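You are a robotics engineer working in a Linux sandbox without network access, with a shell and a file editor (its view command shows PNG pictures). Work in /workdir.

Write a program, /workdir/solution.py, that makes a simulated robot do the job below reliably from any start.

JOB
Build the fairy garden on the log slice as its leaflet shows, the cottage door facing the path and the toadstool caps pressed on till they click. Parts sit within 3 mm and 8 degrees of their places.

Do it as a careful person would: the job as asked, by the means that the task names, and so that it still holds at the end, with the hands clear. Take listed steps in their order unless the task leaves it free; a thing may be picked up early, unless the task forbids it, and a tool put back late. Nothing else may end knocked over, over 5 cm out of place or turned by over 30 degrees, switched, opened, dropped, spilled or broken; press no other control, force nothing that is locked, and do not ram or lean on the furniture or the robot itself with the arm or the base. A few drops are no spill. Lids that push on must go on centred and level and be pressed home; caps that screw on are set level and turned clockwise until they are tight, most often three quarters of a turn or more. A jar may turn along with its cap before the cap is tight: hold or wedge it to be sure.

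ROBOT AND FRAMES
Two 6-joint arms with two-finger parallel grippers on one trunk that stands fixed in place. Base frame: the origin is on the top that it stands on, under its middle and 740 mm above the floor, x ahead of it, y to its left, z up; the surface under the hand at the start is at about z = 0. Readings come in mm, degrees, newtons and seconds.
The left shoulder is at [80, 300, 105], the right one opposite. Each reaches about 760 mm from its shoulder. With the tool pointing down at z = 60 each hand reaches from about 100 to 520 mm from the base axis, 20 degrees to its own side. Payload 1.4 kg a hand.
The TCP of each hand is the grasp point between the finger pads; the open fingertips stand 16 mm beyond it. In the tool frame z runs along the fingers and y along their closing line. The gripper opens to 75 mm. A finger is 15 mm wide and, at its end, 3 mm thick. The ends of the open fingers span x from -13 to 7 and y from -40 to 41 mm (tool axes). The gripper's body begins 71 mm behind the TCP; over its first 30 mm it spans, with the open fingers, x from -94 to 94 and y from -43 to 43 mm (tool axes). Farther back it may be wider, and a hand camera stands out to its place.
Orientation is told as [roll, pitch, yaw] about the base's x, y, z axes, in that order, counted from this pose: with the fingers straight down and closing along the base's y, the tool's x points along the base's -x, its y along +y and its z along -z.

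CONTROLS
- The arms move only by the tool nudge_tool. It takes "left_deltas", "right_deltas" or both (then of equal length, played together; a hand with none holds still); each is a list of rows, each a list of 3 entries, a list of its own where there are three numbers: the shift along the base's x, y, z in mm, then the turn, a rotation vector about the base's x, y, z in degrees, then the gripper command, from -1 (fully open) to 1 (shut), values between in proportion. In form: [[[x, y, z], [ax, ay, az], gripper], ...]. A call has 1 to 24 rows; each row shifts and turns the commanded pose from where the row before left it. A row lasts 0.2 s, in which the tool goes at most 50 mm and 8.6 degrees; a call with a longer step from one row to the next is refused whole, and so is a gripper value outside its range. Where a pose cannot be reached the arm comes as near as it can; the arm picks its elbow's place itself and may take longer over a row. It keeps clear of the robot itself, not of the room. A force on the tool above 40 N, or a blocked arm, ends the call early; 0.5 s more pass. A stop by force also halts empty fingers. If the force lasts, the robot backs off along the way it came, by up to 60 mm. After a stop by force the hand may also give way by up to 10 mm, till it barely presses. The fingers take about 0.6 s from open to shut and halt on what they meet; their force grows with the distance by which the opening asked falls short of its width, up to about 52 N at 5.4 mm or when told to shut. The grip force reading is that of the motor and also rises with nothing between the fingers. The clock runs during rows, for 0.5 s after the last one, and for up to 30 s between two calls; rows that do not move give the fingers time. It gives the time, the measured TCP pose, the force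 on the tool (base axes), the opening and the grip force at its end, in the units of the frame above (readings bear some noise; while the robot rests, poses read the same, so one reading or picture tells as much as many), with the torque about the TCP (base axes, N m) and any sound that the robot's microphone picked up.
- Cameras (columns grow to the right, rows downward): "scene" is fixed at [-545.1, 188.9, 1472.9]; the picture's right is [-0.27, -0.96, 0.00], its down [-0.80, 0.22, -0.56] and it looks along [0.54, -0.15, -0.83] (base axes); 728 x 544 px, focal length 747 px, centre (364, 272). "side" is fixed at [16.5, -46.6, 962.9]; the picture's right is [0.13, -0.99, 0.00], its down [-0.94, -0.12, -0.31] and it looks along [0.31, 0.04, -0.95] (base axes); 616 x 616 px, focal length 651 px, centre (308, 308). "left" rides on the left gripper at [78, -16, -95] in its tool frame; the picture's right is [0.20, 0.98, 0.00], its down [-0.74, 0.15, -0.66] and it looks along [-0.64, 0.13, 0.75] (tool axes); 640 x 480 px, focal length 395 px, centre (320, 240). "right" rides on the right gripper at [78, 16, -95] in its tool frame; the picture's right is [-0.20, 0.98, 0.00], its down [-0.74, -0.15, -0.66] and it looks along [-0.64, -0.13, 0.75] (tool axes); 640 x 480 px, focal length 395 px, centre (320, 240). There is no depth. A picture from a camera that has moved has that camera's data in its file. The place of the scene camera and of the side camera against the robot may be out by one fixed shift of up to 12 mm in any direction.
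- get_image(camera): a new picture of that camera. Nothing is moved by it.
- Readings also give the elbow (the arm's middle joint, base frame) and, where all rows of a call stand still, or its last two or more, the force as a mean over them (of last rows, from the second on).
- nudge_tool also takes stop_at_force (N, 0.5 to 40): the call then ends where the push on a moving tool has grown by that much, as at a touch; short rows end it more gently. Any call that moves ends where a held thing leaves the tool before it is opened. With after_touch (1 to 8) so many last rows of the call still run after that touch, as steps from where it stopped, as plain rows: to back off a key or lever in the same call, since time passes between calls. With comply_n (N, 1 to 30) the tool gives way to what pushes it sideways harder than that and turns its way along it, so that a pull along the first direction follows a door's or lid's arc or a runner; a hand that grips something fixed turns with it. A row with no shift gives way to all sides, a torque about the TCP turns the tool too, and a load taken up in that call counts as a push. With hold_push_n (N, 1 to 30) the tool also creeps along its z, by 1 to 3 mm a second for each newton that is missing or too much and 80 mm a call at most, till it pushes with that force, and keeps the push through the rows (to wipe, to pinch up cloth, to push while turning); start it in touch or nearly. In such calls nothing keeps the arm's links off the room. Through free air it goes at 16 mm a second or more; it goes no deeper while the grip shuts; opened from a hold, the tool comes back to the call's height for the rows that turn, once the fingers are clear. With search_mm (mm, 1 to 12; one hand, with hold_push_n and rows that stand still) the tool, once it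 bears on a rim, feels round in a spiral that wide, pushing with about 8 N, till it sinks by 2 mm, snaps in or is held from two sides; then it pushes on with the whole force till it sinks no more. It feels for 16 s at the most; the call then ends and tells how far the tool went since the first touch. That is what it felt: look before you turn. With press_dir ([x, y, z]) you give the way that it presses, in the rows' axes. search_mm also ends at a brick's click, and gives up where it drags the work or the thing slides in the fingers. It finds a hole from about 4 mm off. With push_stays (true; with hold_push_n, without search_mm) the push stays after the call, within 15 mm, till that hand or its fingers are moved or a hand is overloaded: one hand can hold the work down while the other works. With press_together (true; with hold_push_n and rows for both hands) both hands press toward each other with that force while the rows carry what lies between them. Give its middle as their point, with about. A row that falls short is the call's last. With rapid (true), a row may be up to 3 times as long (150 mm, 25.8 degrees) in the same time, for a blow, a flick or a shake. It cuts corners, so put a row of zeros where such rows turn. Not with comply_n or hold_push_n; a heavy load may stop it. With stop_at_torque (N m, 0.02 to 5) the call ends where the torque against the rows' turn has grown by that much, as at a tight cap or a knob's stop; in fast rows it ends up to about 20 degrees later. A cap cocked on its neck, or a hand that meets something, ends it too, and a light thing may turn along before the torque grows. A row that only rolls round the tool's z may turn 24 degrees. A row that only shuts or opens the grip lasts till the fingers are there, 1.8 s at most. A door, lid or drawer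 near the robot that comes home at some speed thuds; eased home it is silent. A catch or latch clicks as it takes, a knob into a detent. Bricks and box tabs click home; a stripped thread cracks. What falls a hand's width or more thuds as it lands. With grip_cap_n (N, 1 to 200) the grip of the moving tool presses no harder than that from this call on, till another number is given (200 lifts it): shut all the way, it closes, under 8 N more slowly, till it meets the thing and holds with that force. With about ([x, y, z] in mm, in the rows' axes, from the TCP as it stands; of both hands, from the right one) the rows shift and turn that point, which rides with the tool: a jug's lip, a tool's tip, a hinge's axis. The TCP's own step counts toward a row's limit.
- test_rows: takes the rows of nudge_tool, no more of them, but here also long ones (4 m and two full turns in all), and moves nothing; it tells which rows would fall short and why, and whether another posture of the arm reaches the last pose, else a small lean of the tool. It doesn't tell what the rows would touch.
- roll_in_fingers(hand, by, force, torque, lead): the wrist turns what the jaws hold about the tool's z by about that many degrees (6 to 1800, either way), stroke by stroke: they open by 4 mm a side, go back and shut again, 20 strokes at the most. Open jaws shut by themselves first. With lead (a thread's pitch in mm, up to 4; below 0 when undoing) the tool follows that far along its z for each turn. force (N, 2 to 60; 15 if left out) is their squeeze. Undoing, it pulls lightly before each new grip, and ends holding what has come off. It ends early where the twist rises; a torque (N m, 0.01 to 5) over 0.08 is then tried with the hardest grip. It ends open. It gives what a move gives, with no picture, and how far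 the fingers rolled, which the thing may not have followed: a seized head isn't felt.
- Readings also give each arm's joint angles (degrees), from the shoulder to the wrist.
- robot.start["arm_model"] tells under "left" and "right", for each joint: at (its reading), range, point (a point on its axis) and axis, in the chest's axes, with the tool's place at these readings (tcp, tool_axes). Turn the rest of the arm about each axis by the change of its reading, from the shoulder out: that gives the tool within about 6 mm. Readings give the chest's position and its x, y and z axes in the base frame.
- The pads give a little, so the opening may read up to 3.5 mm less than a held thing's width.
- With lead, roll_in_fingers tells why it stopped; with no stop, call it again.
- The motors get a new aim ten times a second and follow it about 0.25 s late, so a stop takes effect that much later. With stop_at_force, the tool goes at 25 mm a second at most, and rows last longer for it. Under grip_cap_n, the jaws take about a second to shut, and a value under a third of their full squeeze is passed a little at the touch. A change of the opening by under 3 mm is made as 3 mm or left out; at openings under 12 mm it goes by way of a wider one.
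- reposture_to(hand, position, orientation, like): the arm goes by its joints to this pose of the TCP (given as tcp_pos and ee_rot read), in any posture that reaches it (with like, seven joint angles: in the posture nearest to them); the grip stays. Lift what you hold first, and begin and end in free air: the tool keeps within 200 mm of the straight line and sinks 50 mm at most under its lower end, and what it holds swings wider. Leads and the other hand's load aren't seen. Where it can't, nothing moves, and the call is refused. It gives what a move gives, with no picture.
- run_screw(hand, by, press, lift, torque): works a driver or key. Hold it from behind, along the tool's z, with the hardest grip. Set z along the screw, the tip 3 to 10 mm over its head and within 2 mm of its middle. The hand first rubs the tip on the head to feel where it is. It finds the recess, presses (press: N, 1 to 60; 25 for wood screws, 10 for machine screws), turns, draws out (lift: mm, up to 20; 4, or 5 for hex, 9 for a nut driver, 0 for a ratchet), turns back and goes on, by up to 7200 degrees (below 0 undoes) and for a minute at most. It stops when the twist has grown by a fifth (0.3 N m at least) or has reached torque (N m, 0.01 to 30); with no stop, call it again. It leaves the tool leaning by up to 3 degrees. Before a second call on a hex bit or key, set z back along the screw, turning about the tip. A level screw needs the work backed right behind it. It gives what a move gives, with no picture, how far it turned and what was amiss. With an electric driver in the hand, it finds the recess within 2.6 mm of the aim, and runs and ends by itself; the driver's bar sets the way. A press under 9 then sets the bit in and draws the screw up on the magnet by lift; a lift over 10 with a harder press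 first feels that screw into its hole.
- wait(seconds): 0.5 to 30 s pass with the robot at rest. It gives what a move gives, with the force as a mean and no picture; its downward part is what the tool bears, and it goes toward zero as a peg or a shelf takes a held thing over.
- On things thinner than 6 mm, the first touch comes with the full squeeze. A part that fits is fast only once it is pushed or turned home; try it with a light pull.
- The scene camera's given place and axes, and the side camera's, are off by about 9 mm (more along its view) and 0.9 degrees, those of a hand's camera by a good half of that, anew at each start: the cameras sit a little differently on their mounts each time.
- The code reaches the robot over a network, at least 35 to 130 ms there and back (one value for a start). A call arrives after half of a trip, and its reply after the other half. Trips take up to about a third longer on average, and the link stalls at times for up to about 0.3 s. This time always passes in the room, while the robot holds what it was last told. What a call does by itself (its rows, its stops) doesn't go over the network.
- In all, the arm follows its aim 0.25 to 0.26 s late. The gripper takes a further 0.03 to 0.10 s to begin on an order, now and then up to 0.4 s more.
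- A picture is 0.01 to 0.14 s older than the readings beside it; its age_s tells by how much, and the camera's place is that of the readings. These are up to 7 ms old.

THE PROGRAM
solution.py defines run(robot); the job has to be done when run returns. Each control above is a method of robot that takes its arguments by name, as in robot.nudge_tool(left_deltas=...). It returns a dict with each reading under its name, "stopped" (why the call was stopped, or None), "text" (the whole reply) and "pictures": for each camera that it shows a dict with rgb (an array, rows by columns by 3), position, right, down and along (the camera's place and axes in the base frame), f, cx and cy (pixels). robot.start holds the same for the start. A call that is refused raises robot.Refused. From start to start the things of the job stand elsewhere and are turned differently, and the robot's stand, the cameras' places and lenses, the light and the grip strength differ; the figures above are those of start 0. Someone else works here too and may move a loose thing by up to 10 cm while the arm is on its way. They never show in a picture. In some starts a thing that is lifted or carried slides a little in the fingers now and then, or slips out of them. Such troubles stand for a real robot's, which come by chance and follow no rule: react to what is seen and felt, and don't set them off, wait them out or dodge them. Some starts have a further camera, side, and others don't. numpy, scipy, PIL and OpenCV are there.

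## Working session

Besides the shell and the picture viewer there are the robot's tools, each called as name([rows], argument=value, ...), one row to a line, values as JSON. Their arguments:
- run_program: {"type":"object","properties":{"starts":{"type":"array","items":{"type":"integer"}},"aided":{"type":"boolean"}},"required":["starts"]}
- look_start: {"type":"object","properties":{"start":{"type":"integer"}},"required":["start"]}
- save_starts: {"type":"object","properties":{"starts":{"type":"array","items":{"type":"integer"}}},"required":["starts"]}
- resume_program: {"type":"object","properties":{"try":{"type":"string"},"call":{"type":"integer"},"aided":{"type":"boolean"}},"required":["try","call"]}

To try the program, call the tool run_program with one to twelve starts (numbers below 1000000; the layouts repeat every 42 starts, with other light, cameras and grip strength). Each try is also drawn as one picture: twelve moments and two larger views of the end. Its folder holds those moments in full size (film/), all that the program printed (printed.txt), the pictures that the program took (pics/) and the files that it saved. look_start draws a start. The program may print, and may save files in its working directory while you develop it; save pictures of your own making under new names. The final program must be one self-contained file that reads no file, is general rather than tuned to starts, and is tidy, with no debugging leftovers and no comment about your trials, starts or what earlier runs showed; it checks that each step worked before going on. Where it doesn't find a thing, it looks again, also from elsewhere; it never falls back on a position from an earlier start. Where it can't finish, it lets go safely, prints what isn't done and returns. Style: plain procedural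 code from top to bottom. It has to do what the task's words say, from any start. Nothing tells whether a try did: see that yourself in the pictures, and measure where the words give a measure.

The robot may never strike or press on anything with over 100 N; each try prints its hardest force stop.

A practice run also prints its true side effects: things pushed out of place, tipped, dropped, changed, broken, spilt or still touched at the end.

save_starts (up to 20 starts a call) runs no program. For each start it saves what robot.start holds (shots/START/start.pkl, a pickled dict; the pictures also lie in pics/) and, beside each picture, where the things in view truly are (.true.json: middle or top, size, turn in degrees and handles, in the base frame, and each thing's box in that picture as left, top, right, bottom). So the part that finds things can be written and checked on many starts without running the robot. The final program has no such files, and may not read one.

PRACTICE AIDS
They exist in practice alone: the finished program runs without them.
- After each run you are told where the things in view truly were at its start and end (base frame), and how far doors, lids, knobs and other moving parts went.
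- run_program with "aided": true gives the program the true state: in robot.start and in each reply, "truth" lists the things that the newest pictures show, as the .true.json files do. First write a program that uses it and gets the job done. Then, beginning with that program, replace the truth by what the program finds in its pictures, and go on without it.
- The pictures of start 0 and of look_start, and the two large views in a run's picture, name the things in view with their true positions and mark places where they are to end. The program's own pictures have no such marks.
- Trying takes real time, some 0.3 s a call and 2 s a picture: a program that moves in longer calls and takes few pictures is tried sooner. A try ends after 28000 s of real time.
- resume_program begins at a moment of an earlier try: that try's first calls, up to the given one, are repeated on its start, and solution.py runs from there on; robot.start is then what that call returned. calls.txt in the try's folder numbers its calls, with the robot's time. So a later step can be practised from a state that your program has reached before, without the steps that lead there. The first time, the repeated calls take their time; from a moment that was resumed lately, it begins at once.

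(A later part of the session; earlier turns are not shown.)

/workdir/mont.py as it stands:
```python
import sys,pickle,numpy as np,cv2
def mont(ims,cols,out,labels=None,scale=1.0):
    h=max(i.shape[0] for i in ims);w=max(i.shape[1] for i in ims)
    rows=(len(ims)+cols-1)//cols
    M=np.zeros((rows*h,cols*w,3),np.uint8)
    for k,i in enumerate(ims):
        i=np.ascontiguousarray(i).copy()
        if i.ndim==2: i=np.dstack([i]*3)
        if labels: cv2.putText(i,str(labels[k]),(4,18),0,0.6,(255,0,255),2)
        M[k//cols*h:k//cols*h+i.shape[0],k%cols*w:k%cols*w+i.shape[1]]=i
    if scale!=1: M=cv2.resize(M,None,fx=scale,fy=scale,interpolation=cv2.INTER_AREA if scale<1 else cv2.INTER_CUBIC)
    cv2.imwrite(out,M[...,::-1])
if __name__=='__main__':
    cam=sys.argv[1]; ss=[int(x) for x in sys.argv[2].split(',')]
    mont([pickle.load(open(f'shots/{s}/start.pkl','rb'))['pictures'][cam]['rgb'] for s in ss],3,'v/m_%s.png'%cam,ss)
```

View /workdir/v/a.png

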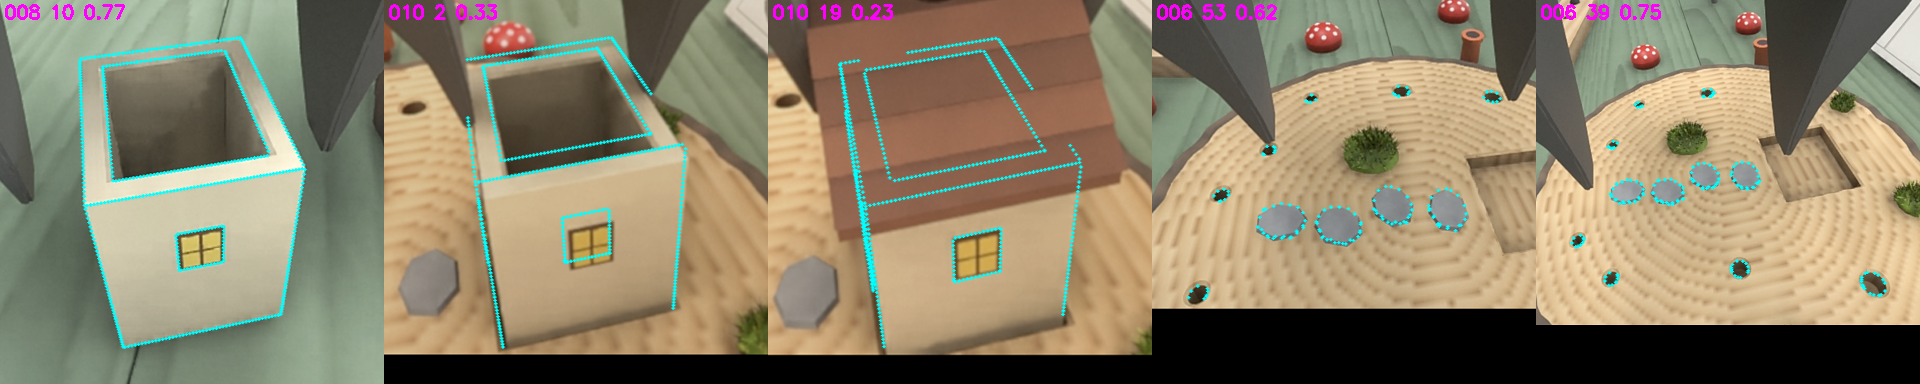

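```bash
cd /workdir; ls; ls src; wc -l src/*; cat src/p1.py
```

```text
base.py
cal1.pkl
cal1.py
cal2.pkl
cal2.py
cal3.pkl
cal3.py
cal4.py
cal5.pkl
cal5.py
col1.py
data.py
e1.py
e2.py
e3.py
e4.py
e5.py
e6.py
fing1.py
fing2.pkl
fing2.py
fitfk.py
fitshape.py
grid.py
hand.py
mont.py
off.py
pics
ps.log
rect.py
runs
shots
shp.py
solution.py
src
start0
survey.py
survey.txt
sweep.py
t.py
tr.py
v
p1.py
p2.py
p2a.py
p3a.py
  163 src/p1.py
  153 src/p2.py
   47 src/p2a.py
   73 src/p3a.py
  436 total
"""Builds the fairy garden on the log slice.

The hand cameras do all the seeing. Every thing is modelled as a few coloured convex pieces, and its pose comes
from fitting the model's edges to a picture. The same fits calibrate the arms, whose readings are some degrees off.
Poses are 4 x 4 matrices in the base frame; lengths are in mm and angles in degrees.
"""
import cv2
import numpy as np
from scipy.spatial import ConvexHull, cKDTree
from scipy.spatial.transform import Rotation

HANDS = ("left", "right")
OTHER = {"left": "right", "right": "left"}
SIDE = {"left": 1, "right": -1}
X, Y, Z = np.eye(3)


# ---------------------------------------------------------------- poses

def frame(turn=(0, 0, 0), shift=(0, 0, 0)):
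    """The pose (or stack of poses) with this rotation vector and origin."""
    turn, shift = np.broadcast_arrays(np.radians(turn), np.asarray(shift, float))
    angle = np.linalg.norm(turn, axis=-1)[..., None, None] + 1e-12
    cross = np.zeros(turn.shape + (3,))
    cross[..., [2, 0, 1], [1, 2, 0]] = turn
    cross[..., [1, 2, 0], [2, 0, 1]] = -turn
    cross /= angle
    pose = np.zeros(turn.shape[:-1] + (4, 4))
    pose[..., :3, :3] = np.eye(3) + np.sin(angle) * cross + (1 - np.cos(angle)) * cross @ cross
    pose[..., :3, 3] = shift
    pose[..., 3, 3] = 1
    return pose


def turned(axis, angle):
    return frame(np.multiply.outer(angle, axis))


def shifted(shift):
    return frame(shift=shift)


def inverse(pose):
    return np.linalg.inv(pose)


def twist(pose):
    """Rotation vector and origin of a pose, as six numbers."""
    turn = Rotation.from_matrix(pose[..., :3, :3].reshape(-1, 3, 3)).as_rotvec(degrees=True)
    return np.concatenate([turn.reshape(pose.shape[:-2] + (3,)), pose[..., :3, 3]], -1)


def carry(pose, points):
    """Points given in the pose's frame, in the frame that the pose is given in."""
    return np.asarray(points, float) @ np.swapaxes(pose[..., :3, :3], -1, -2) + pose[..., None, :3, 3]


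def length(vectors):
    return np.linalg.norm(vectors, axis=-1)


def unit(vectors):
    return vectors / (length(vectors)[..., None] + 1e-12)


def angle_between(first, second):
    return np.degrees(np.arccos(np.clip((unit(first) * unit(second)).sum(-1), -1, 1)))


def grid(*axes):
    """Every combination of the values along the axes, one to a row."""
    return np.stack(np.meshgrid(*axes, indexing="ij"), -1).reshape(-1, len(axes)).astype(float)


# ---------------------------------------------------------------- the arms' kinematics

JOINT_LOW = np.array([-148, -88, 2, -88, 2, -118.0])
JOINT_HIGH = np.array([173, 118, 175, 88, 178, 118.0])
JOINT_ZERO = np.array([0, 0, 0, 0, 90, 0.0])
JOINT_AXES = {hand: np.array([-side * Z, Y, Y, Y, -side * X, -side * Z]) for hand, side in SIDE.items()}
SHOULDER = {hand: np.array([60, 300.0 * side, 105]) for hand, side in SIDE.items()}
LINKS = {hand: np.array([SHOULDER[hand], 20 * X, 264 * Z, (-60, 0, 245), 74.5 * Z, (0, 0, 0)]) for hand in HANDS}
WRIST_TO_TCP = shifted((44, 0, 166))
LINK_MASSES = np.array([0, 1.2, 1.0, 0.45, 0.4, 0.7])
LINK_MIDDLES = np.array([(0, 0, 0), (0, 0, 132), (-30, 0, 122), (0, 0, 37), (0, 0, 30), (9, 0, 81.0)])

# What the readings leave out: joint offsets, joint sag per N m, the foot's turn and shift, the camera mount's.
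OFFSETS, SAG, FOOT, MOUNT = (slice(start, start + 6) for start in (0, 6, 12, 18))
USUAL_ERRORS = np.array([0, 0, 0, 0, 0, 0, 0, 0.04, 0.015, 0.42, 0.95, 0, 0, -0.8, 0, 0, 0, 0, 0, 0, 0, 0, 0, 0])
ERROR_SPREAD = np.array([0.7, 0.7, 0.7, 2.5, 2, 3, 0.01, 0.02, 0.02, 0.2, 0.35, 0.01,
                         0.4, 0.6, 0.3, 6, 6, 3, 0.1, 0.1, 0.1, 0.15, 0.15, 0.15])


def link_poses(hand, joints):
    """The poses of the six links, for one set of joint angles or a stack of them."""
    steps = frame((np.asarray(joints) - JOINT_ZERO)[..., None] * JOINT_AXES[hand], LINKS[hand])
    for index in range(1, 6):
        steps[..., index, :, :] = steps[..., index - 1, :, :] @ steps[..., index, :, :]
    return steps


def read_tool(hand, joints):
    """The tool pose that the robot reads at these joint angles."""
    return link_poses(hand, joints)[..., 5, :, :] @ WRIST_TO_TCP


def solve_joints(hand, tool):
    """The joint angles at which the robot reads this tool pose; NaN where it is too far away."""
    side = SIDE[hand]
    wrist = (tool @ inverse(WRIST_TO_TCP))[..., :3, 3] - SHOULDER[hand]
    azimuth = np.degrees(np.arctan2(wrist[..., 1], wrist[..., 0]))
    local = turned(Z, -azimuth) @ tool
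    pitch = np.arctan2(local[..., 0, 2], local[..., 2, 2]) % (2 * np.pi)
    swing = -np.degrees(np.arcsin(np.clip(local[..., 1, 2], -1, 1)))
    rest = turned(X, -swing) @ turned(Y, -np.degrees(pitch)) @ local
    roll = np.degrees(np.arctan2(rest[..., 1, 0], rest[..., 0, 0]))
    out = length(wrist[..., :2]) - 20 - 74.5 * np.sin(pitch)
    up = wrist[..., 2] - 74.5 * np.cos(pitch)
    upper, fore = 264.0, np.hypot(60, 245)
    cosine = (out ** 2 + up ** 2 - upper ** 2 - fore ** 2) / (2 * upper * fore)
    bend = np.where(abs(cosine) < 0.995, np.arccos(np.clip(cosine, -1, 1)), np.nan)
    shoulder = np.arctan2(out, up) - np.arctan2(fore * np.sin(bend), upper + fore * cosine)
    elbow = bend + np.arctan2(60, 245)
    shoulder, elbow, pitch = np.degrees([shoulder, elbow, pitch])
    return np.stack([-side * azimuth, shoulder, elbow, pitch - shoulder - elbow, 90 - side * swing, -side * roll], -1)


def joint_errors(hand, joints, errors):
    """How far the joints truly stand from their readings: offsets, and sag under the arm's weight."""
    links = link_poses(hand, joints)
    turns, origins = links[..., :3, :3], links[..., :3, 3]
    axes = (turns @ JOINT_AXES[hand][..., None])[..., 0]
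    moments = ((turns @ LINK_MIDDLES[..., None])[..., 0] + origins) * LINK_MASSES[:, None]
    beyond = np.triu(np.ones((6, 6)))
    lever = beyond @ moments - (beyond @ LINK_MASSES)[:, None] * origins
    torques = 0.00981 * (axes[..., 1] * lever[..., 0] - axes[..., 0] * lever[..., 1])
    return errors[OFFSETS] + errors[SAG] * torques


def foot_error(hand, errors):
    foot = shifted(SHOULDER[hand] * (1, 1, 0))
    return foot @ frame(errors[FOOT][:3], errors[FOOT][3:]) @ inverse(foot)


def true_links(hand, joints, errors):
    return foot_error(hand, errors) @ link_poses(hand, joints + joint_errors(hand, joints, errors))


def true_tool(hand, joints, errors):
    return true_links(hand, joints, errors)[..., 5, :, :] @ WRIST_TO_TCP


def joints_for(hand, tool, errors):
    """The joint readings at which the tool truly has this pose."""
    true = solve_joints(hand, inverse(foot_error(hand, errors)) @ tool)
    first = true - joint_errors(hand, true, errors)
    return true - joint_errors(hand, first, errors)


def joint_room(joints):
    """Degrees left to the nearest joint limit; far below zero where there is no solution."""
    return np.nan_to_num(np.minimum(joints - JOINT_LOW, JOINT_HIGH - joints), nan=-1e3).min(-1)
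```

```bash
cd /workdir; cat src/p2.py; cat src/p3a.py
```

```text
# ---------------------------------------------------------------- shapes

def block(colour, xs, ys, zs):
    return colour, grid(xs, ys, zs)


def lathe(colour, *profile, at=(0, 0), sides=24):
    """A turned piece from its (radius, height) profile."""
    angles = np.linspace(0, 2 * np.pi, sides, endpoint=False)
    return colour, np.array([(at[0] + r * np.cos(a), at[1] + r * np.sin(a), z) for r, z in profile for a in angles])


def prism(colour, outline, ys):
    """A piece with this (x, z) outline, drawn out along y."""
    return colour, np.array([(x, y, z) for x, z in outline for y in ys], float)


def placed(piece, pose):
    return piece[0], carry(pose, piece[1])


def solid(pieces):
    """Faces, edges and extent of a shape that is made of coloured convex pieces."""
    hulls = [ConvexHull(corners) for _, corners in pieces]
    ends, sides = [], []
    for hull in hulls:
        for index, (triangle, neighbours) in enumerate(zip(hull.simplices, hull.neighbors)):
            for corner, neighbour in enumerate(neighbours):
                normals = hull.equations[[index, neighbour], :3]
                if neighbour > index and normals[0] @ normals[1] < 0.9999:
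                    ends.append(hull.points[np.delete(triangle, corner)])
                    sides.append(normals)
    faces = [np.unique(hull.equations.round(6), axis=0) for hull in hulls]
    most = max(map(len, faces))
    corners = np.concatenate([hull.points for hull in hulls])
    middles = np.array([(hull.min_bound + hull.max_bound) / 2 for hull in hulls])
    middle = (corners.min(0) + corners.max(0)) / 2
    return {"faces": np.array([np.pad(planes, ((0, most - len(planes)), (0, 0)), "edge") for planes in faces]),
            "colours": np.array([COLOUR_NAMES.index(colour) for colour, _ in pieces]),
            "middles": middles, "radii": np.array([length(h.points - m).max() for h, m in zip(hulls, middles)]),
            "middle": middle, "radius": length(corners - middle).max(), "corners": corners,
            "ends": np.array(ends), "sides": np.array(sides)}


def with_skin(shape, step):
    """Adds points on the shape's surface, about a step apart, with their normals and colours."""
    low, high = shape["corners"].min(0) - 1, shape["corners"].max(0) + 1
    found = []
    for axis, sign in grid(range(3), (1, -1)).astype(int):
        spans = [np.linspace(a + 1.3, b - 1.3, int((b - a) / step) + 2) for a, b in zip(low, high)]
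        spans[axis] = [(low if sign > 0 else high)[axis]]
        starts = grid(*spans)
        eye = shape["middle"] - 5000 * sign * np.eye(3)[axis]
        depth, owner, colour, normal = cast([(shape, shifted(-eye))], unit(starts - eye))
        square = (owner == 0) & (abs(normal[:, axis]) > 0.5)
        found.append(np.c_[eye + unit(starts - eye) * depth[:, None], normal, colour][square])
    skin = np.concatenate(found)
    return {**shape, "skin": skin[:, :3], "normals": skin[:, 3:6], "tints": skin[:, 6].astype(int)}


def cast(scene, rays):
    """What rays from the origin meet first among the (shape, pose) pairs: depth, index, colour and normal."""
    depth, owner = np.full(len(rays), 1e4), np.full(len(rays), -1)
    colour, normal = np.full(len(rays), -1), np.zeros((len(rays), 3))
    directions = unit(rays)
    for index, (shape, pose) in enumerate(scene):
        middles = carry(pose, shape["middles"])
        along = np.maximum(directions @ middles.T, 0)
        ray, piece = np.nonzero((middles ** 2).sum(1) - along ** 2 < shape["radii"] ** 2)
        if not len(ray):
            continue
        normals = shape["faces"][..., :3] @ pose[:3, :3].T
        inside = normals @ pose[:3, 3] - shape["faces"][..., 3] - 0.04
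        slope = (normals[piece] @ rays[ray, :, None])[..., 0]
        crossing = inside[piece] / np.where(slope == 0, -1e-9, slope)
        entries = np.where(slope <= 0, crossing, -1e9)
        entry = entries.max(1)
        hits = np.nonzero((entry < np.where(slope <= 0, 1e9, crossing).min(1)) & (entry > 0) & (entry < depth[ray]))[0]
        hits = hits[np.argsort(-entry[hits])]
        ray, piece = ray[hits], piece[hits]
        depth[ray], owner[ray], colour[ray] = entry[hits], index, shape["colours"][piece]
        normal[ray] = normals[piece, entries[hits].argmax(1)]
    return depth, owner, colour, normal


def half_round(radius, height, count):
    return [(radius * np.cos(a), height + radius * np.sin(a)) for a in np.linspace(0, np.pi, count)]


def pegs(colour):
    return [lathe(colour, (1.7, 0), (2.9, 1.5), (2.9, 11), at=(x, 0), sides=12) for x in (-22, 22)]


def hole(at, radius, top):
    return lathe("dark", (radius, top - 1), (radius, top), at=at, sides=16)


def stone(number):
    corners = lathe("stone", (1, 37.5), (1, 38.8), sides=7)[1] * (10.7, 8.4, 1)
    return placed(("stone", corners), frame(23.5 * number * Z, (3 * (-1) ** number, 12 - 24 * number, 0)))


def finger_pieces(opening):
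    tip = [(6.9, 0, 15.9), (-5.3, 0, 15.9), (5.7, 3.1, 14.2), (-5, 2.5, 14.2)]
    waist = [(6, 0, -11.4), (5.8, 7.5, -11.4), (-30, 0, -11.4), (-29, 3, -11.4)]
    root = [(6, 0, -60), (6, 27, -60), (-74, 0, -60), (-74, 8, -60)]
    return [("grey", (np.array(corners) + opening / 2 * Y) * (1, side, 1))
            for corners in (tip + waist, waist + root) for side in (1, -1)]


# Where the parts go, in the frame of the slice: x, y, height of the part's foot, and turn.
SEATS = {"cottage": [(0, 52, 28, 0)], "roof": [(0, 52, 80, 0)], "pot": [(0, 52, 108, 0)],
         "stem": [(-70, 60, 27, 0), (-84, 6, 27, 0), (76, 52, 27, 0)],
         "cap": [(-70, 60, 66, 0), (-84, 6, 66, 0), (76, 52, 66, 0)],
         "lantern": [(56, -6, 27, 0)], "fence": [(-66, -59, 27, -28), (66, -59, 27, 28)], "arch": [(0, -88, 27, 0)]}
ARCH_RIMS = list(zip(half_round(18, 55, 7), half_round(26, 55, 7)))

PIECES = {
    "slice": [lathe("bark", (121, 0), (121, 36.2), sides=32), lathe("wood", (112, 34), (112, 36.8), sides=32)]
    + [hole(seat[:2], 5.2, 37) for seat in SEATS["stem"]] + [hole(SEATS["lantern"][0][:2], 4.2, 37)]
    + [hole(carry(frame(turn * Z, (x, y, 0)), [peg * X])[0, :2], 3.3, 37)
       for x, y, _, turn in SEATS["fence"] + SEATS["arch"] for peg in (-22, 22)]
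    + [stone(number) for number in range(4)]
    + [lathe("leaf", (r, 36), (r, 38 + 0.6 * r), (r / 2, 38 + r), at=(x, y), sides=8)
       for x, y, r in ((-40, 96, 11), (41, 96, 12), (96, 6, 13), (-35, -17, 15))],
    "cottage": [block("cream", (-25, 25), (-22, 22), (0, 60)), block("shade", (-20, 20), (-16.5, 16.5), (59, 60.1)),
                prism("blue", [(-8.3, 11), (8.3, 11)] + half_round(8.3, 34, 7), (-22.3, -21))]
    + [block("yellow", xs, ys, (32.3, 46.2)) for side in (1, -1)
       for xs, ys in (((11.2 * side, 21.6 * side), (-22.3, -21)), ((24 * side, 25.3 * side), (-5.2, 5.2)))],
    "roof": [block("wood", (-18.5, 18.5), (-15.7, 15.7), (0, 8)), hole((0, 0), 4.2, 38.4),
             prism("brown", [(side * x, z) for side in (1, -1) for x, z in ((33.4, 8), (33.4, 12.7), (9, 38.3))],
                   (-27.3, 27.3))],
    "pot": [lathe("orange", (2.7, 0), (3.7, 1), (3.7, 10)), lathe("orange", (7.4, 10), (7, 30.2)),
            lathe("orange", (8.5, 30.2), (8.5, 34)), lathe("black", (5.35, 33), (5.35, 34.1))],
    "stem": [lathe("white", (3.5, 0), (4.85, 1.3), (4.85, 11)), lathe("white", (8.5, 11), (7.2, 39)),
             lathe("white", (4, 39), (4, 45.7), (2.7, 47))],
    "cap": [lathe("red", (16.1, 0), (16.1, 8.1), (14.7, 11.5), (12.3, 14.5), (8.5, 17), (4, 18.4), (1, 19), sides=32)],
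    "lantern": [lathe("black", (2.8, 0), (3.8, 1), (3.8, 11)), lathe("black", (7, 11), (2.8, 20.6)),
                lathe("black", (2.8, 20.6), (2.8, 57.6), sides=16), lathe("black", (6.9, 57.6), (6.9, 60.4)),
                lathe("yellow", (6.9, 60.4), (6.8, 71.5)), lathe("black", (7.9, 71.5), (7.9, 73.4), (1.8, 79.5))],
    "fence": pegs("white") + [block("white", (-22, 22), (-1.8, 1.8), (z - 2.5, z + 2.5)) for z in (18, 32)]
    + [prism("white", [(x - 4, 11.5), (x + 4, 11.5), (x + 4, 42.4), (x, 46.5), (x - 4, 42.4)], (-3.4, 3.4))
       for x in range(-22, 23, 11)],
    "arch": pegs("green") + [block("green", (18 * side, 26 * side), (-5, 5), (11, 55)) for side in (1, -1)]
    + [prism("green", first + second, (-5, 5)) for first, second in zip(ARCH_RIMS, ARCH_RIMS[1:])],
    "fence holder": [block("wood", (-45, 45), (-62, 62), (0, 20))],
    "peg holder": [block("wood", (-105, 105), (-20, 20), (0, 20))],
    "leaflet": [placed(block("paper", (-210, 210), (0, 3), (0, 297)), turned(X, -27))],
}
SKIN_STEPS = {"slice": 5, "leaflet": 12, "fence holder": 5, "peg holder": 5, "cottage": 3.5, "roof": 3.5}
SHAPES = {kind: with_skin(solid(pieces), SKIN_STEPS.get(kind, 2.5)) for kind, pieces in PIECES.items()}


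# ---------------------------------------------------------------- fitting shapes to a picture

def project(view, points):
    """Pixels of points that are given in the camera's frame."""
    return points[..., :2] / np.maximum(points[..., 2:], 1) * view["focal"] + view["centre"]


def rays_through(view, pixels):
    return np.concatenate([(pixels - view["centre"]) / view["focal"], np.ones(pixels.shape[:-1] + (1,))], -1)


def in_picture(view, pixels, border):
    return ((pixels > border) & (pixels < 2 * view["centre"] - border)).all(-1)


def sample(image, pixels):
    flat = pixels.reshape(len(pixels), -1, 2).astype(np.float32)
    values = cv2.remap(image, flat[..., 0], flat[..., 1], cv2.INTER_LINEAR, borderMode=cv2.BORDER_REPLICATE)
    return values.reshape(pixels.shape[:-1] + image.shape[2:])


def cast(scene, rays):
    """What each ray meets first among the (shape, pose in the camera's frame) pairs: depth, index, colour, normal."""
    depth, owner = np.full(len(rays), 1e4), np.full(len(rays), -1)
    colour, normal = np.full(len(rays), -1), np.zeros((len(rays), 3))
    directions = unit(rays)
    for index, (shape, pose) in enumerate(scene):
        middles = carry(pose, shape["middles"])
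        along = np.maximum(directions @ middles.T, 0)
        ray, piece = np.nonzero((middles ** 2).sum(1) - along ** 2 < shape["radii"] ** 2)
        if not len(ray):
            continue
        normals = shape["faces"][..., :3] @ pose[:3, :3].T
        inside = normals @ pose[:3, 3] - shape["faces"][..., 3] - 0.04
        slope = (normals[piece] @ rays[ray, :, None])[..., 0]
        crossing = inside[piece] / np.where(slope == 0, 1e-9, slope)
        entries = np.where(slope < 0, crossing, -1e9)
        entry = entries.max(1)
        hits = np.nonzero((entry < np.where(slope < 0, 1e9, crossing).min(1)) & (entry > 0) & (entry < depth[ray]))[0]
        hits = hits[np.argsort(-entry[hits])]
        ray, piece = ray[hits], piece[hits]
        depth[ray], owner[ray], colour[ray] = entry[hits], index, shape["colours"][piece]
        normal[ray] = normals[piece, entries[hits].argmax(1)]
    return depth, owner, colour, normal


def visible_edges(view, shape, pose, others):
    """Points on the edges that the shape shows at this pose in the camera's frame, with the colours to either side."""
    ends = shape["corners"][shape["ends"]]
    facing = (shape["sides"] @ (inverse(pose)[:3, 3] - ends[:, 0])[..., None])[..., 0] > 0
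    sharp = (shape["sides"][:, 0] * shape["sides"][:, 1]).sum(1) < 0.8
    seen = carry(pose, ends.reshape(-1, 3)).reshape(-1, 2, 3)
    shown = np.nonzero(((facing.sum(1) == 1) | (facing.all(1) & sharp)) & (seen[..., 2] > 15).all(1))[0]
    runs = np.diff(project(view, seen[shown]), axis=1)[:, 0]
    reached = np.concatenate([[0], np.cumsum(np.minimum(length(runs), 600))])
    stations = np.arange(1, reached[-1], max(2.5, reached[-1] / 900))
    on = np.searchsorted(reached, stations) - 1
    share = (stations - reached[on]) / np.diff(reached)[on]
    points = ends[shown[on], 0] + share[:, None] * np.diff(ends[shown[on]], axis=1)[:, 0]
    across = unit(runs[on]) @ np.array([[0, 1], [-1, 0]])
    seen = carry(pose, points)
    pixels = project(view, seen)
    rays = rays_through(view, pixels + np.array([0, -1.2, 1.2])[:, None, None] * across)
    depth, owner, colour, normal = (found.reshape((3, len(points)) + found.shape[1:])
                                    for found in cast([(shape, pose)] + others, rays.reshape(-1, 3)))
    hidden = (depth[0] < seen[:, 2] - 0.5) | ((owner[1:] > 0) & (depth[1:] < seen[:, 2] - 3)).any(0)
    marked = (colour[1] != colour[2]) | (abs(depth[1] - depth[2]) > 6) | ((normal[1] * normal[2]).sum(1) < 0.7)
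    vague = np.isin(colour[1:], [COLOUR_NAMES.index("bark"), COLOUR_NAMES.index("leaf")]).any(0)
    keep = ~hidden & ~vague & marked & (owner[1:] == 0).any(0) & in_picture(view, pixels, 5)
    return {"points": points[keep], "pixels": pixels[keep], "across": across[keep], "colours": colour[1:, keep],
            "edge": shown[on][keep], "share": share[keep]}
```

```bash
cd /workdir; echo ------; cat hand.py; echo ------; cat data.py; echo -----; cat fitshape.py; echo ----; cat t.py
```

```text
------
def row_of_balls(start, end, count):
    return np.linspace(start, end, count)
# Balls (x, y, z, radius) that fill the robot: a finger from its inner face, the hand, and the links.
FINGER_BALLS = np.concatenate([row_of_balls((6.5 - r, r, z, r), (back + s, s, z, s), count) for z, back, r, s, count in (
    (14.3, -6, 1.7, 1.6, 4), (10.5, -10, 2, 1.8, 5), (6, -14, 2.4, 2, 5), (1, -19, 2.8, 2.2, 6), (-5, -24, 3.3, 2.5, 6),
    (-12, -31, 4, 3, 6), (-21, -39, 6, 4, 6), (-32, -50, 8.5, 5, 5), (-45, -64, 11, 7, 5), (-58, -92, 12, 8, 6))])
HAND_BALLS = np.concatenate([np.c_[grid((-78, -55, -32, -8), (-30, 0, 30), [-78]), np.full(12, 17)],
                             row_of_balls((-44, 0, -105, 32), (-44, 0, -185, 32), 4),
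                             row_of_balls((0, 0, -135, 8), (70, 0, -115, 8), 5)])
------
import pickle,numpy as np
exec(open('src/p1.py').read()); exec(open('shp.py').read()); exec(open('src/p2a.py').read()); exec(open('src/p3a.py').read())
import base as B
_o={}; exec(open('base.py').read()+open('off.py').read(),_o)
def M(R,p): T=np.eye(4); T[:3,:3]=R; T[:3,3]=p; return T
def truepose(t):
    return shifted([*t['centre'][:2],t['foot_top_z'][0]])@turned(Z,t['yaw'])
def load(run):
    st,log=pickle.load(open(f'runs/{run}/log.pkl','rb')); V=[]; last=st; C=_o['CAL'][int(run.split('start')[1])]
    for n,k,r in log:
        if 'left_tcp_pos' in r: last=r
        if n=='get_image' and k['camera'] in HANDS:
            h=k['camera']; P=r['pictures'][h]; m={g:_o['model'](g,_o['qr'](last,g),*C[g]) for g in HANDS}
            V.append(dict(run=run,i=len(V),hand=h,rgb=P['rgb'],focal=P['f'],centre=np.array([319.5,239.5]),camera=M(*m[h][1]),tools={g:M(*m[g][0]) for g in HANDS},w={g:last[g+'_grip_width'] for g in HANDS},truth=r.get('truth',[]),r=last,q=_o['qr'](last,h)))
    return st,V
def crop(v,pix,marks=(),size=384,g=.8):
    lo,hi=pix.min(0),pix.max(0); c=(lo+hi)/2; k=size/((hi-lo).max()*1.2+10); A=np.array([[-k,0,size/2+c[0]*k],[0,-k,size/2+c[1]*k]])
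    im=cv2.warpAffine(v['rgb'],A,(size,size),flags=cv2.INTER_CUBIC); im=(255*(im/255.)**g).astype('u1')
    for P,col in marks:
        for u in P@A[:,:2].T+A[:,2]: cv2.circle(im,tuple((u*16).astype(int)),18,col,-1,cv2.LINE_AA,4)
    return im
-----
from data import *
from mont import mont
import sys
OBS={k:[] for k in SH}
def add(v,name,T,sg):
    L=carry(inverse(v['camera'])@T,[[0,0,20]])
    if L[0,2]>40 and length(L[0])<(400 if 'log' in name else 290) and in_picture(v,project(v,L),25)[0]:
        oth=[(solid(fingers(v['w'][g])),v['tools'][g]) for g in HANDS]
        for t in v['truth']:
            if t['name'] in SH and t['tilt']==0 and length(truepose(t)[:3,3]-T[:3,3])>8 and not (sg>1 and t['name']==name): oth.append((S0[t['name']],truepose(t)))
            if t['name'] in('fence holder','peg holder'): oth.append((S0[t['name']],shifted([*t['centre'][:2],0])@turned(Z,t['yaw'])))
        OBS[name].append(dict(v=v,T0=T,T=T,sg=sg,oth=[(s,inverse(v['camera'])@P) for s,P in oth]))
S0={k:solid(f(p)) for k,(f,p) in SH.items()}
S0['fence holder']=solid([block('wood',(-45,45),(-62,62),(0,20))]); S0['peg holder']=solid([block('wood',(-105,105),(-20,20),(0,20))])
for run in('006_start4','006_start6','007_start4','008_start6','009_start6','010_start4','010_start6'):
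    st,V=load(run)
    for v in V:
        for t in v['truth']:
            if t['name'] in SH and t['tilt']==0: add(v,t['name'],truepose(t),1)
    if run[:3]=='008':
        for k,(h,name,n) in enumerate((('right','cottage roof',0),('right','fairy cottage',0),('right','picket fence',0),('right','rose arch',0),('left','chimney pot',0),('left','toadstool stem',2),('left','toadstool cap',0),('left','toy lantern',0))):
            G=inverse(V[9*k+2]['tools'][h])@truepose([t for t in st['truth'] if t['name']==name][n])
            for v in V[9*k+4:9*k+9]: add(v,name,v['tools'][h]@G,2)
def search(v,E,r):
    s=np.arange(-r-1.5,r+1.51,.5); L=sample(v['im'],E['pixels'][:,None]+E['across'][:,None]*s[:,None]); d=length(L[:,4:]-L[:,:-4]); g=d/(L[:,4:]+L[:,:-4]+40).mean(-1)
    pk=(d[:,1:-1]>=d[:,2:])&(d[:,1:-1]>=d[:,:-2]); sc=pk*np.minimum(g[:,1:-1],.5)*np.exp(-.5*(s[3:-3]/r*1.3)**2); k=sc.argmax(1)+1; i=np.arange(len(k)); a,b,c=d[i,k-1],d[i,k],d[i,k+1]
    return s[k+2]+.25*np.clip((a-c)/(a-2*b+c-1e-9),-1,1),(sc.max(1)>0)*np.clip(g[i,k]/.15,0,1)**2
ims=[];lab=[]
for name in [n for n in SH if any(a in n for a in sys.argv[1:])]:
    f,p0=SH[name]; p=dict(p0); keys=list(p); O=[o for o in OBS[name] if 'log' not in name or o['v']['run'][:3]=='006']; O=[o for o in O if o['sg']>1]+sorted([o for o in O if o['sg']==1],key=lambda o:length(o['T'][:3,3]-o['v']['camera'][:3,3]))[:100 if 'log' in name else 22]
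    for o in O: o['v']['im']=cv2.GaussianBlur(o['v']['rgb'].astype('f'),(0,0),.6)
    for it,r in enumerate((8,6,5,4,4,3,3,2,2,2,1.5,1.5)):
        S=solid(f(p)); D=[(np.concatenate([c for _,c in f({**p,k:p[k]+.01})])-S['corners'])/.01 for k in keys]; D=np.stack(D,-1)*(it>1)
        n=len(keys); N=n+6*len(O); H=np.zeros((N,N)); b=np.zeros(N); R=[]
        for j,o in enumerate(O):
            v=o['v']; P=inverse(v['camera'])@o['T']; E=visible_edges(v,S,P,o['oth']); o['E']=E; sl=np.s_[n+6*j:n+6*j+6]; o['sc']=0
            pr=1/(np.array([.5]*3+[.8,.8,.6])*o['sg'])**2; H[sl,sl]+=np.diag(pr); b[sl]-=pr*twist(inverse(o['T0'])@o['T'])
            if len(E['points'])<15: continue
            s,w=search(v,E,r); o['s']=s;o['w']=w; o['sc']=((abs(s)<1)*w).mean(); w=w/(1+(s/(r/3))**2)/1.**2; L=carry(P,E['points'])
            g=np.c_[E['across'],-(E['across']*L[:,:2]).sum(1)/L[:,2]]*v['focal']/L[:,2:]@P[:3,:3]
            e=S['ends'][E['edge']]; dp=D[e[:,0]]*(1-E['share'])[:,None,None]+D[e[:,1]]*E['share'][:,None,None]
            J=np.c_[np.einsum('ni,nik->nk',g,dp),np.radians(np.cross(E['points'],g)),g]; idx=np.r_[0:n,n+6*j:n+6*j+6]
            H[np.ix_(idx,idx)]+=(J.T*w)@J; b[idx]+=(J.T*w)@s; R+=list(s[w>.2])
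        H[:n,:n]+=np.eye(n)/1.**2; b[:n]-=np.array([p[k]-p0[k] for k in keys]); d=np.linalg.solve(H,b)
        for k,x in zip(keys,d): p[k]+=x
        for j,o in enumerate(O): x=d[n+6*j:n+6*j+6]; o['T']=o['T']@frame(x[:3],x[3:])
    print(name,len(O),np.percentile(np.abs(R),[50,80]).round(2),{k:float(round(x,2)) for k,x in p.items()})
    O=[o for o in O if len(o['E']['points'])>40]
    for o in [o for o in O if o['sg']>1][1:4:2]+[o for o in O if o['sg']==1][0:12:4]:
        E=o['E']; ims.append(crop(o['v'],E['pixels'],[(E['pixels'],(0,255,255))])); lab.append('%s %d %.2f'%(o['v']['run'][:3],o['v']['i'],o['sc']))
mont(ims,5,'v/a.png',lab)
----
from data import *
from mont import mont
exec(open('hand.py').read())
st,V=load('007_start4'); ims=[]; C=_o['CAL'][4]
for i in (12,15,17,19,22,24):
    v=V[i]; g=OTHER[v['hand']]; T=inverse(v['camera'])@v['tools'][g]; im=(255*(v['rgb']/255.)**.6).astype('u1')
    cam=inverse(v['tools'][g])@M(*_o['model'](g,_o['qr'](v['r'],g),*C[g])[1])
    Bl=np.concatenate([(FINGER_BALLS+[0,v['w'][g]/2,0,0])*[1,s,1,1] for s in(1,-1)]+[HAND_BALLS]); L=carry(T,Bl[:,:3])
    for u,l,b in zip(project(v,L),L,Bl): cv2.circle(im,tuple(u.round().astype(int)),int(round(b[3]*395/l[2])),(0,255,255),1)
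    K=project(v,carry(T@cam,grid((-15,15),(-15,15),(-30,0)))).round().astype(int)
    for a in range(8):
        for b in(1,2,4): cv2.line(im,tuple(K[a]),tuple(K[a^b]),(255,0,0),1)
    ims.append(im[::-1,::-1])
mont(ims,3,'v/a.png')
```

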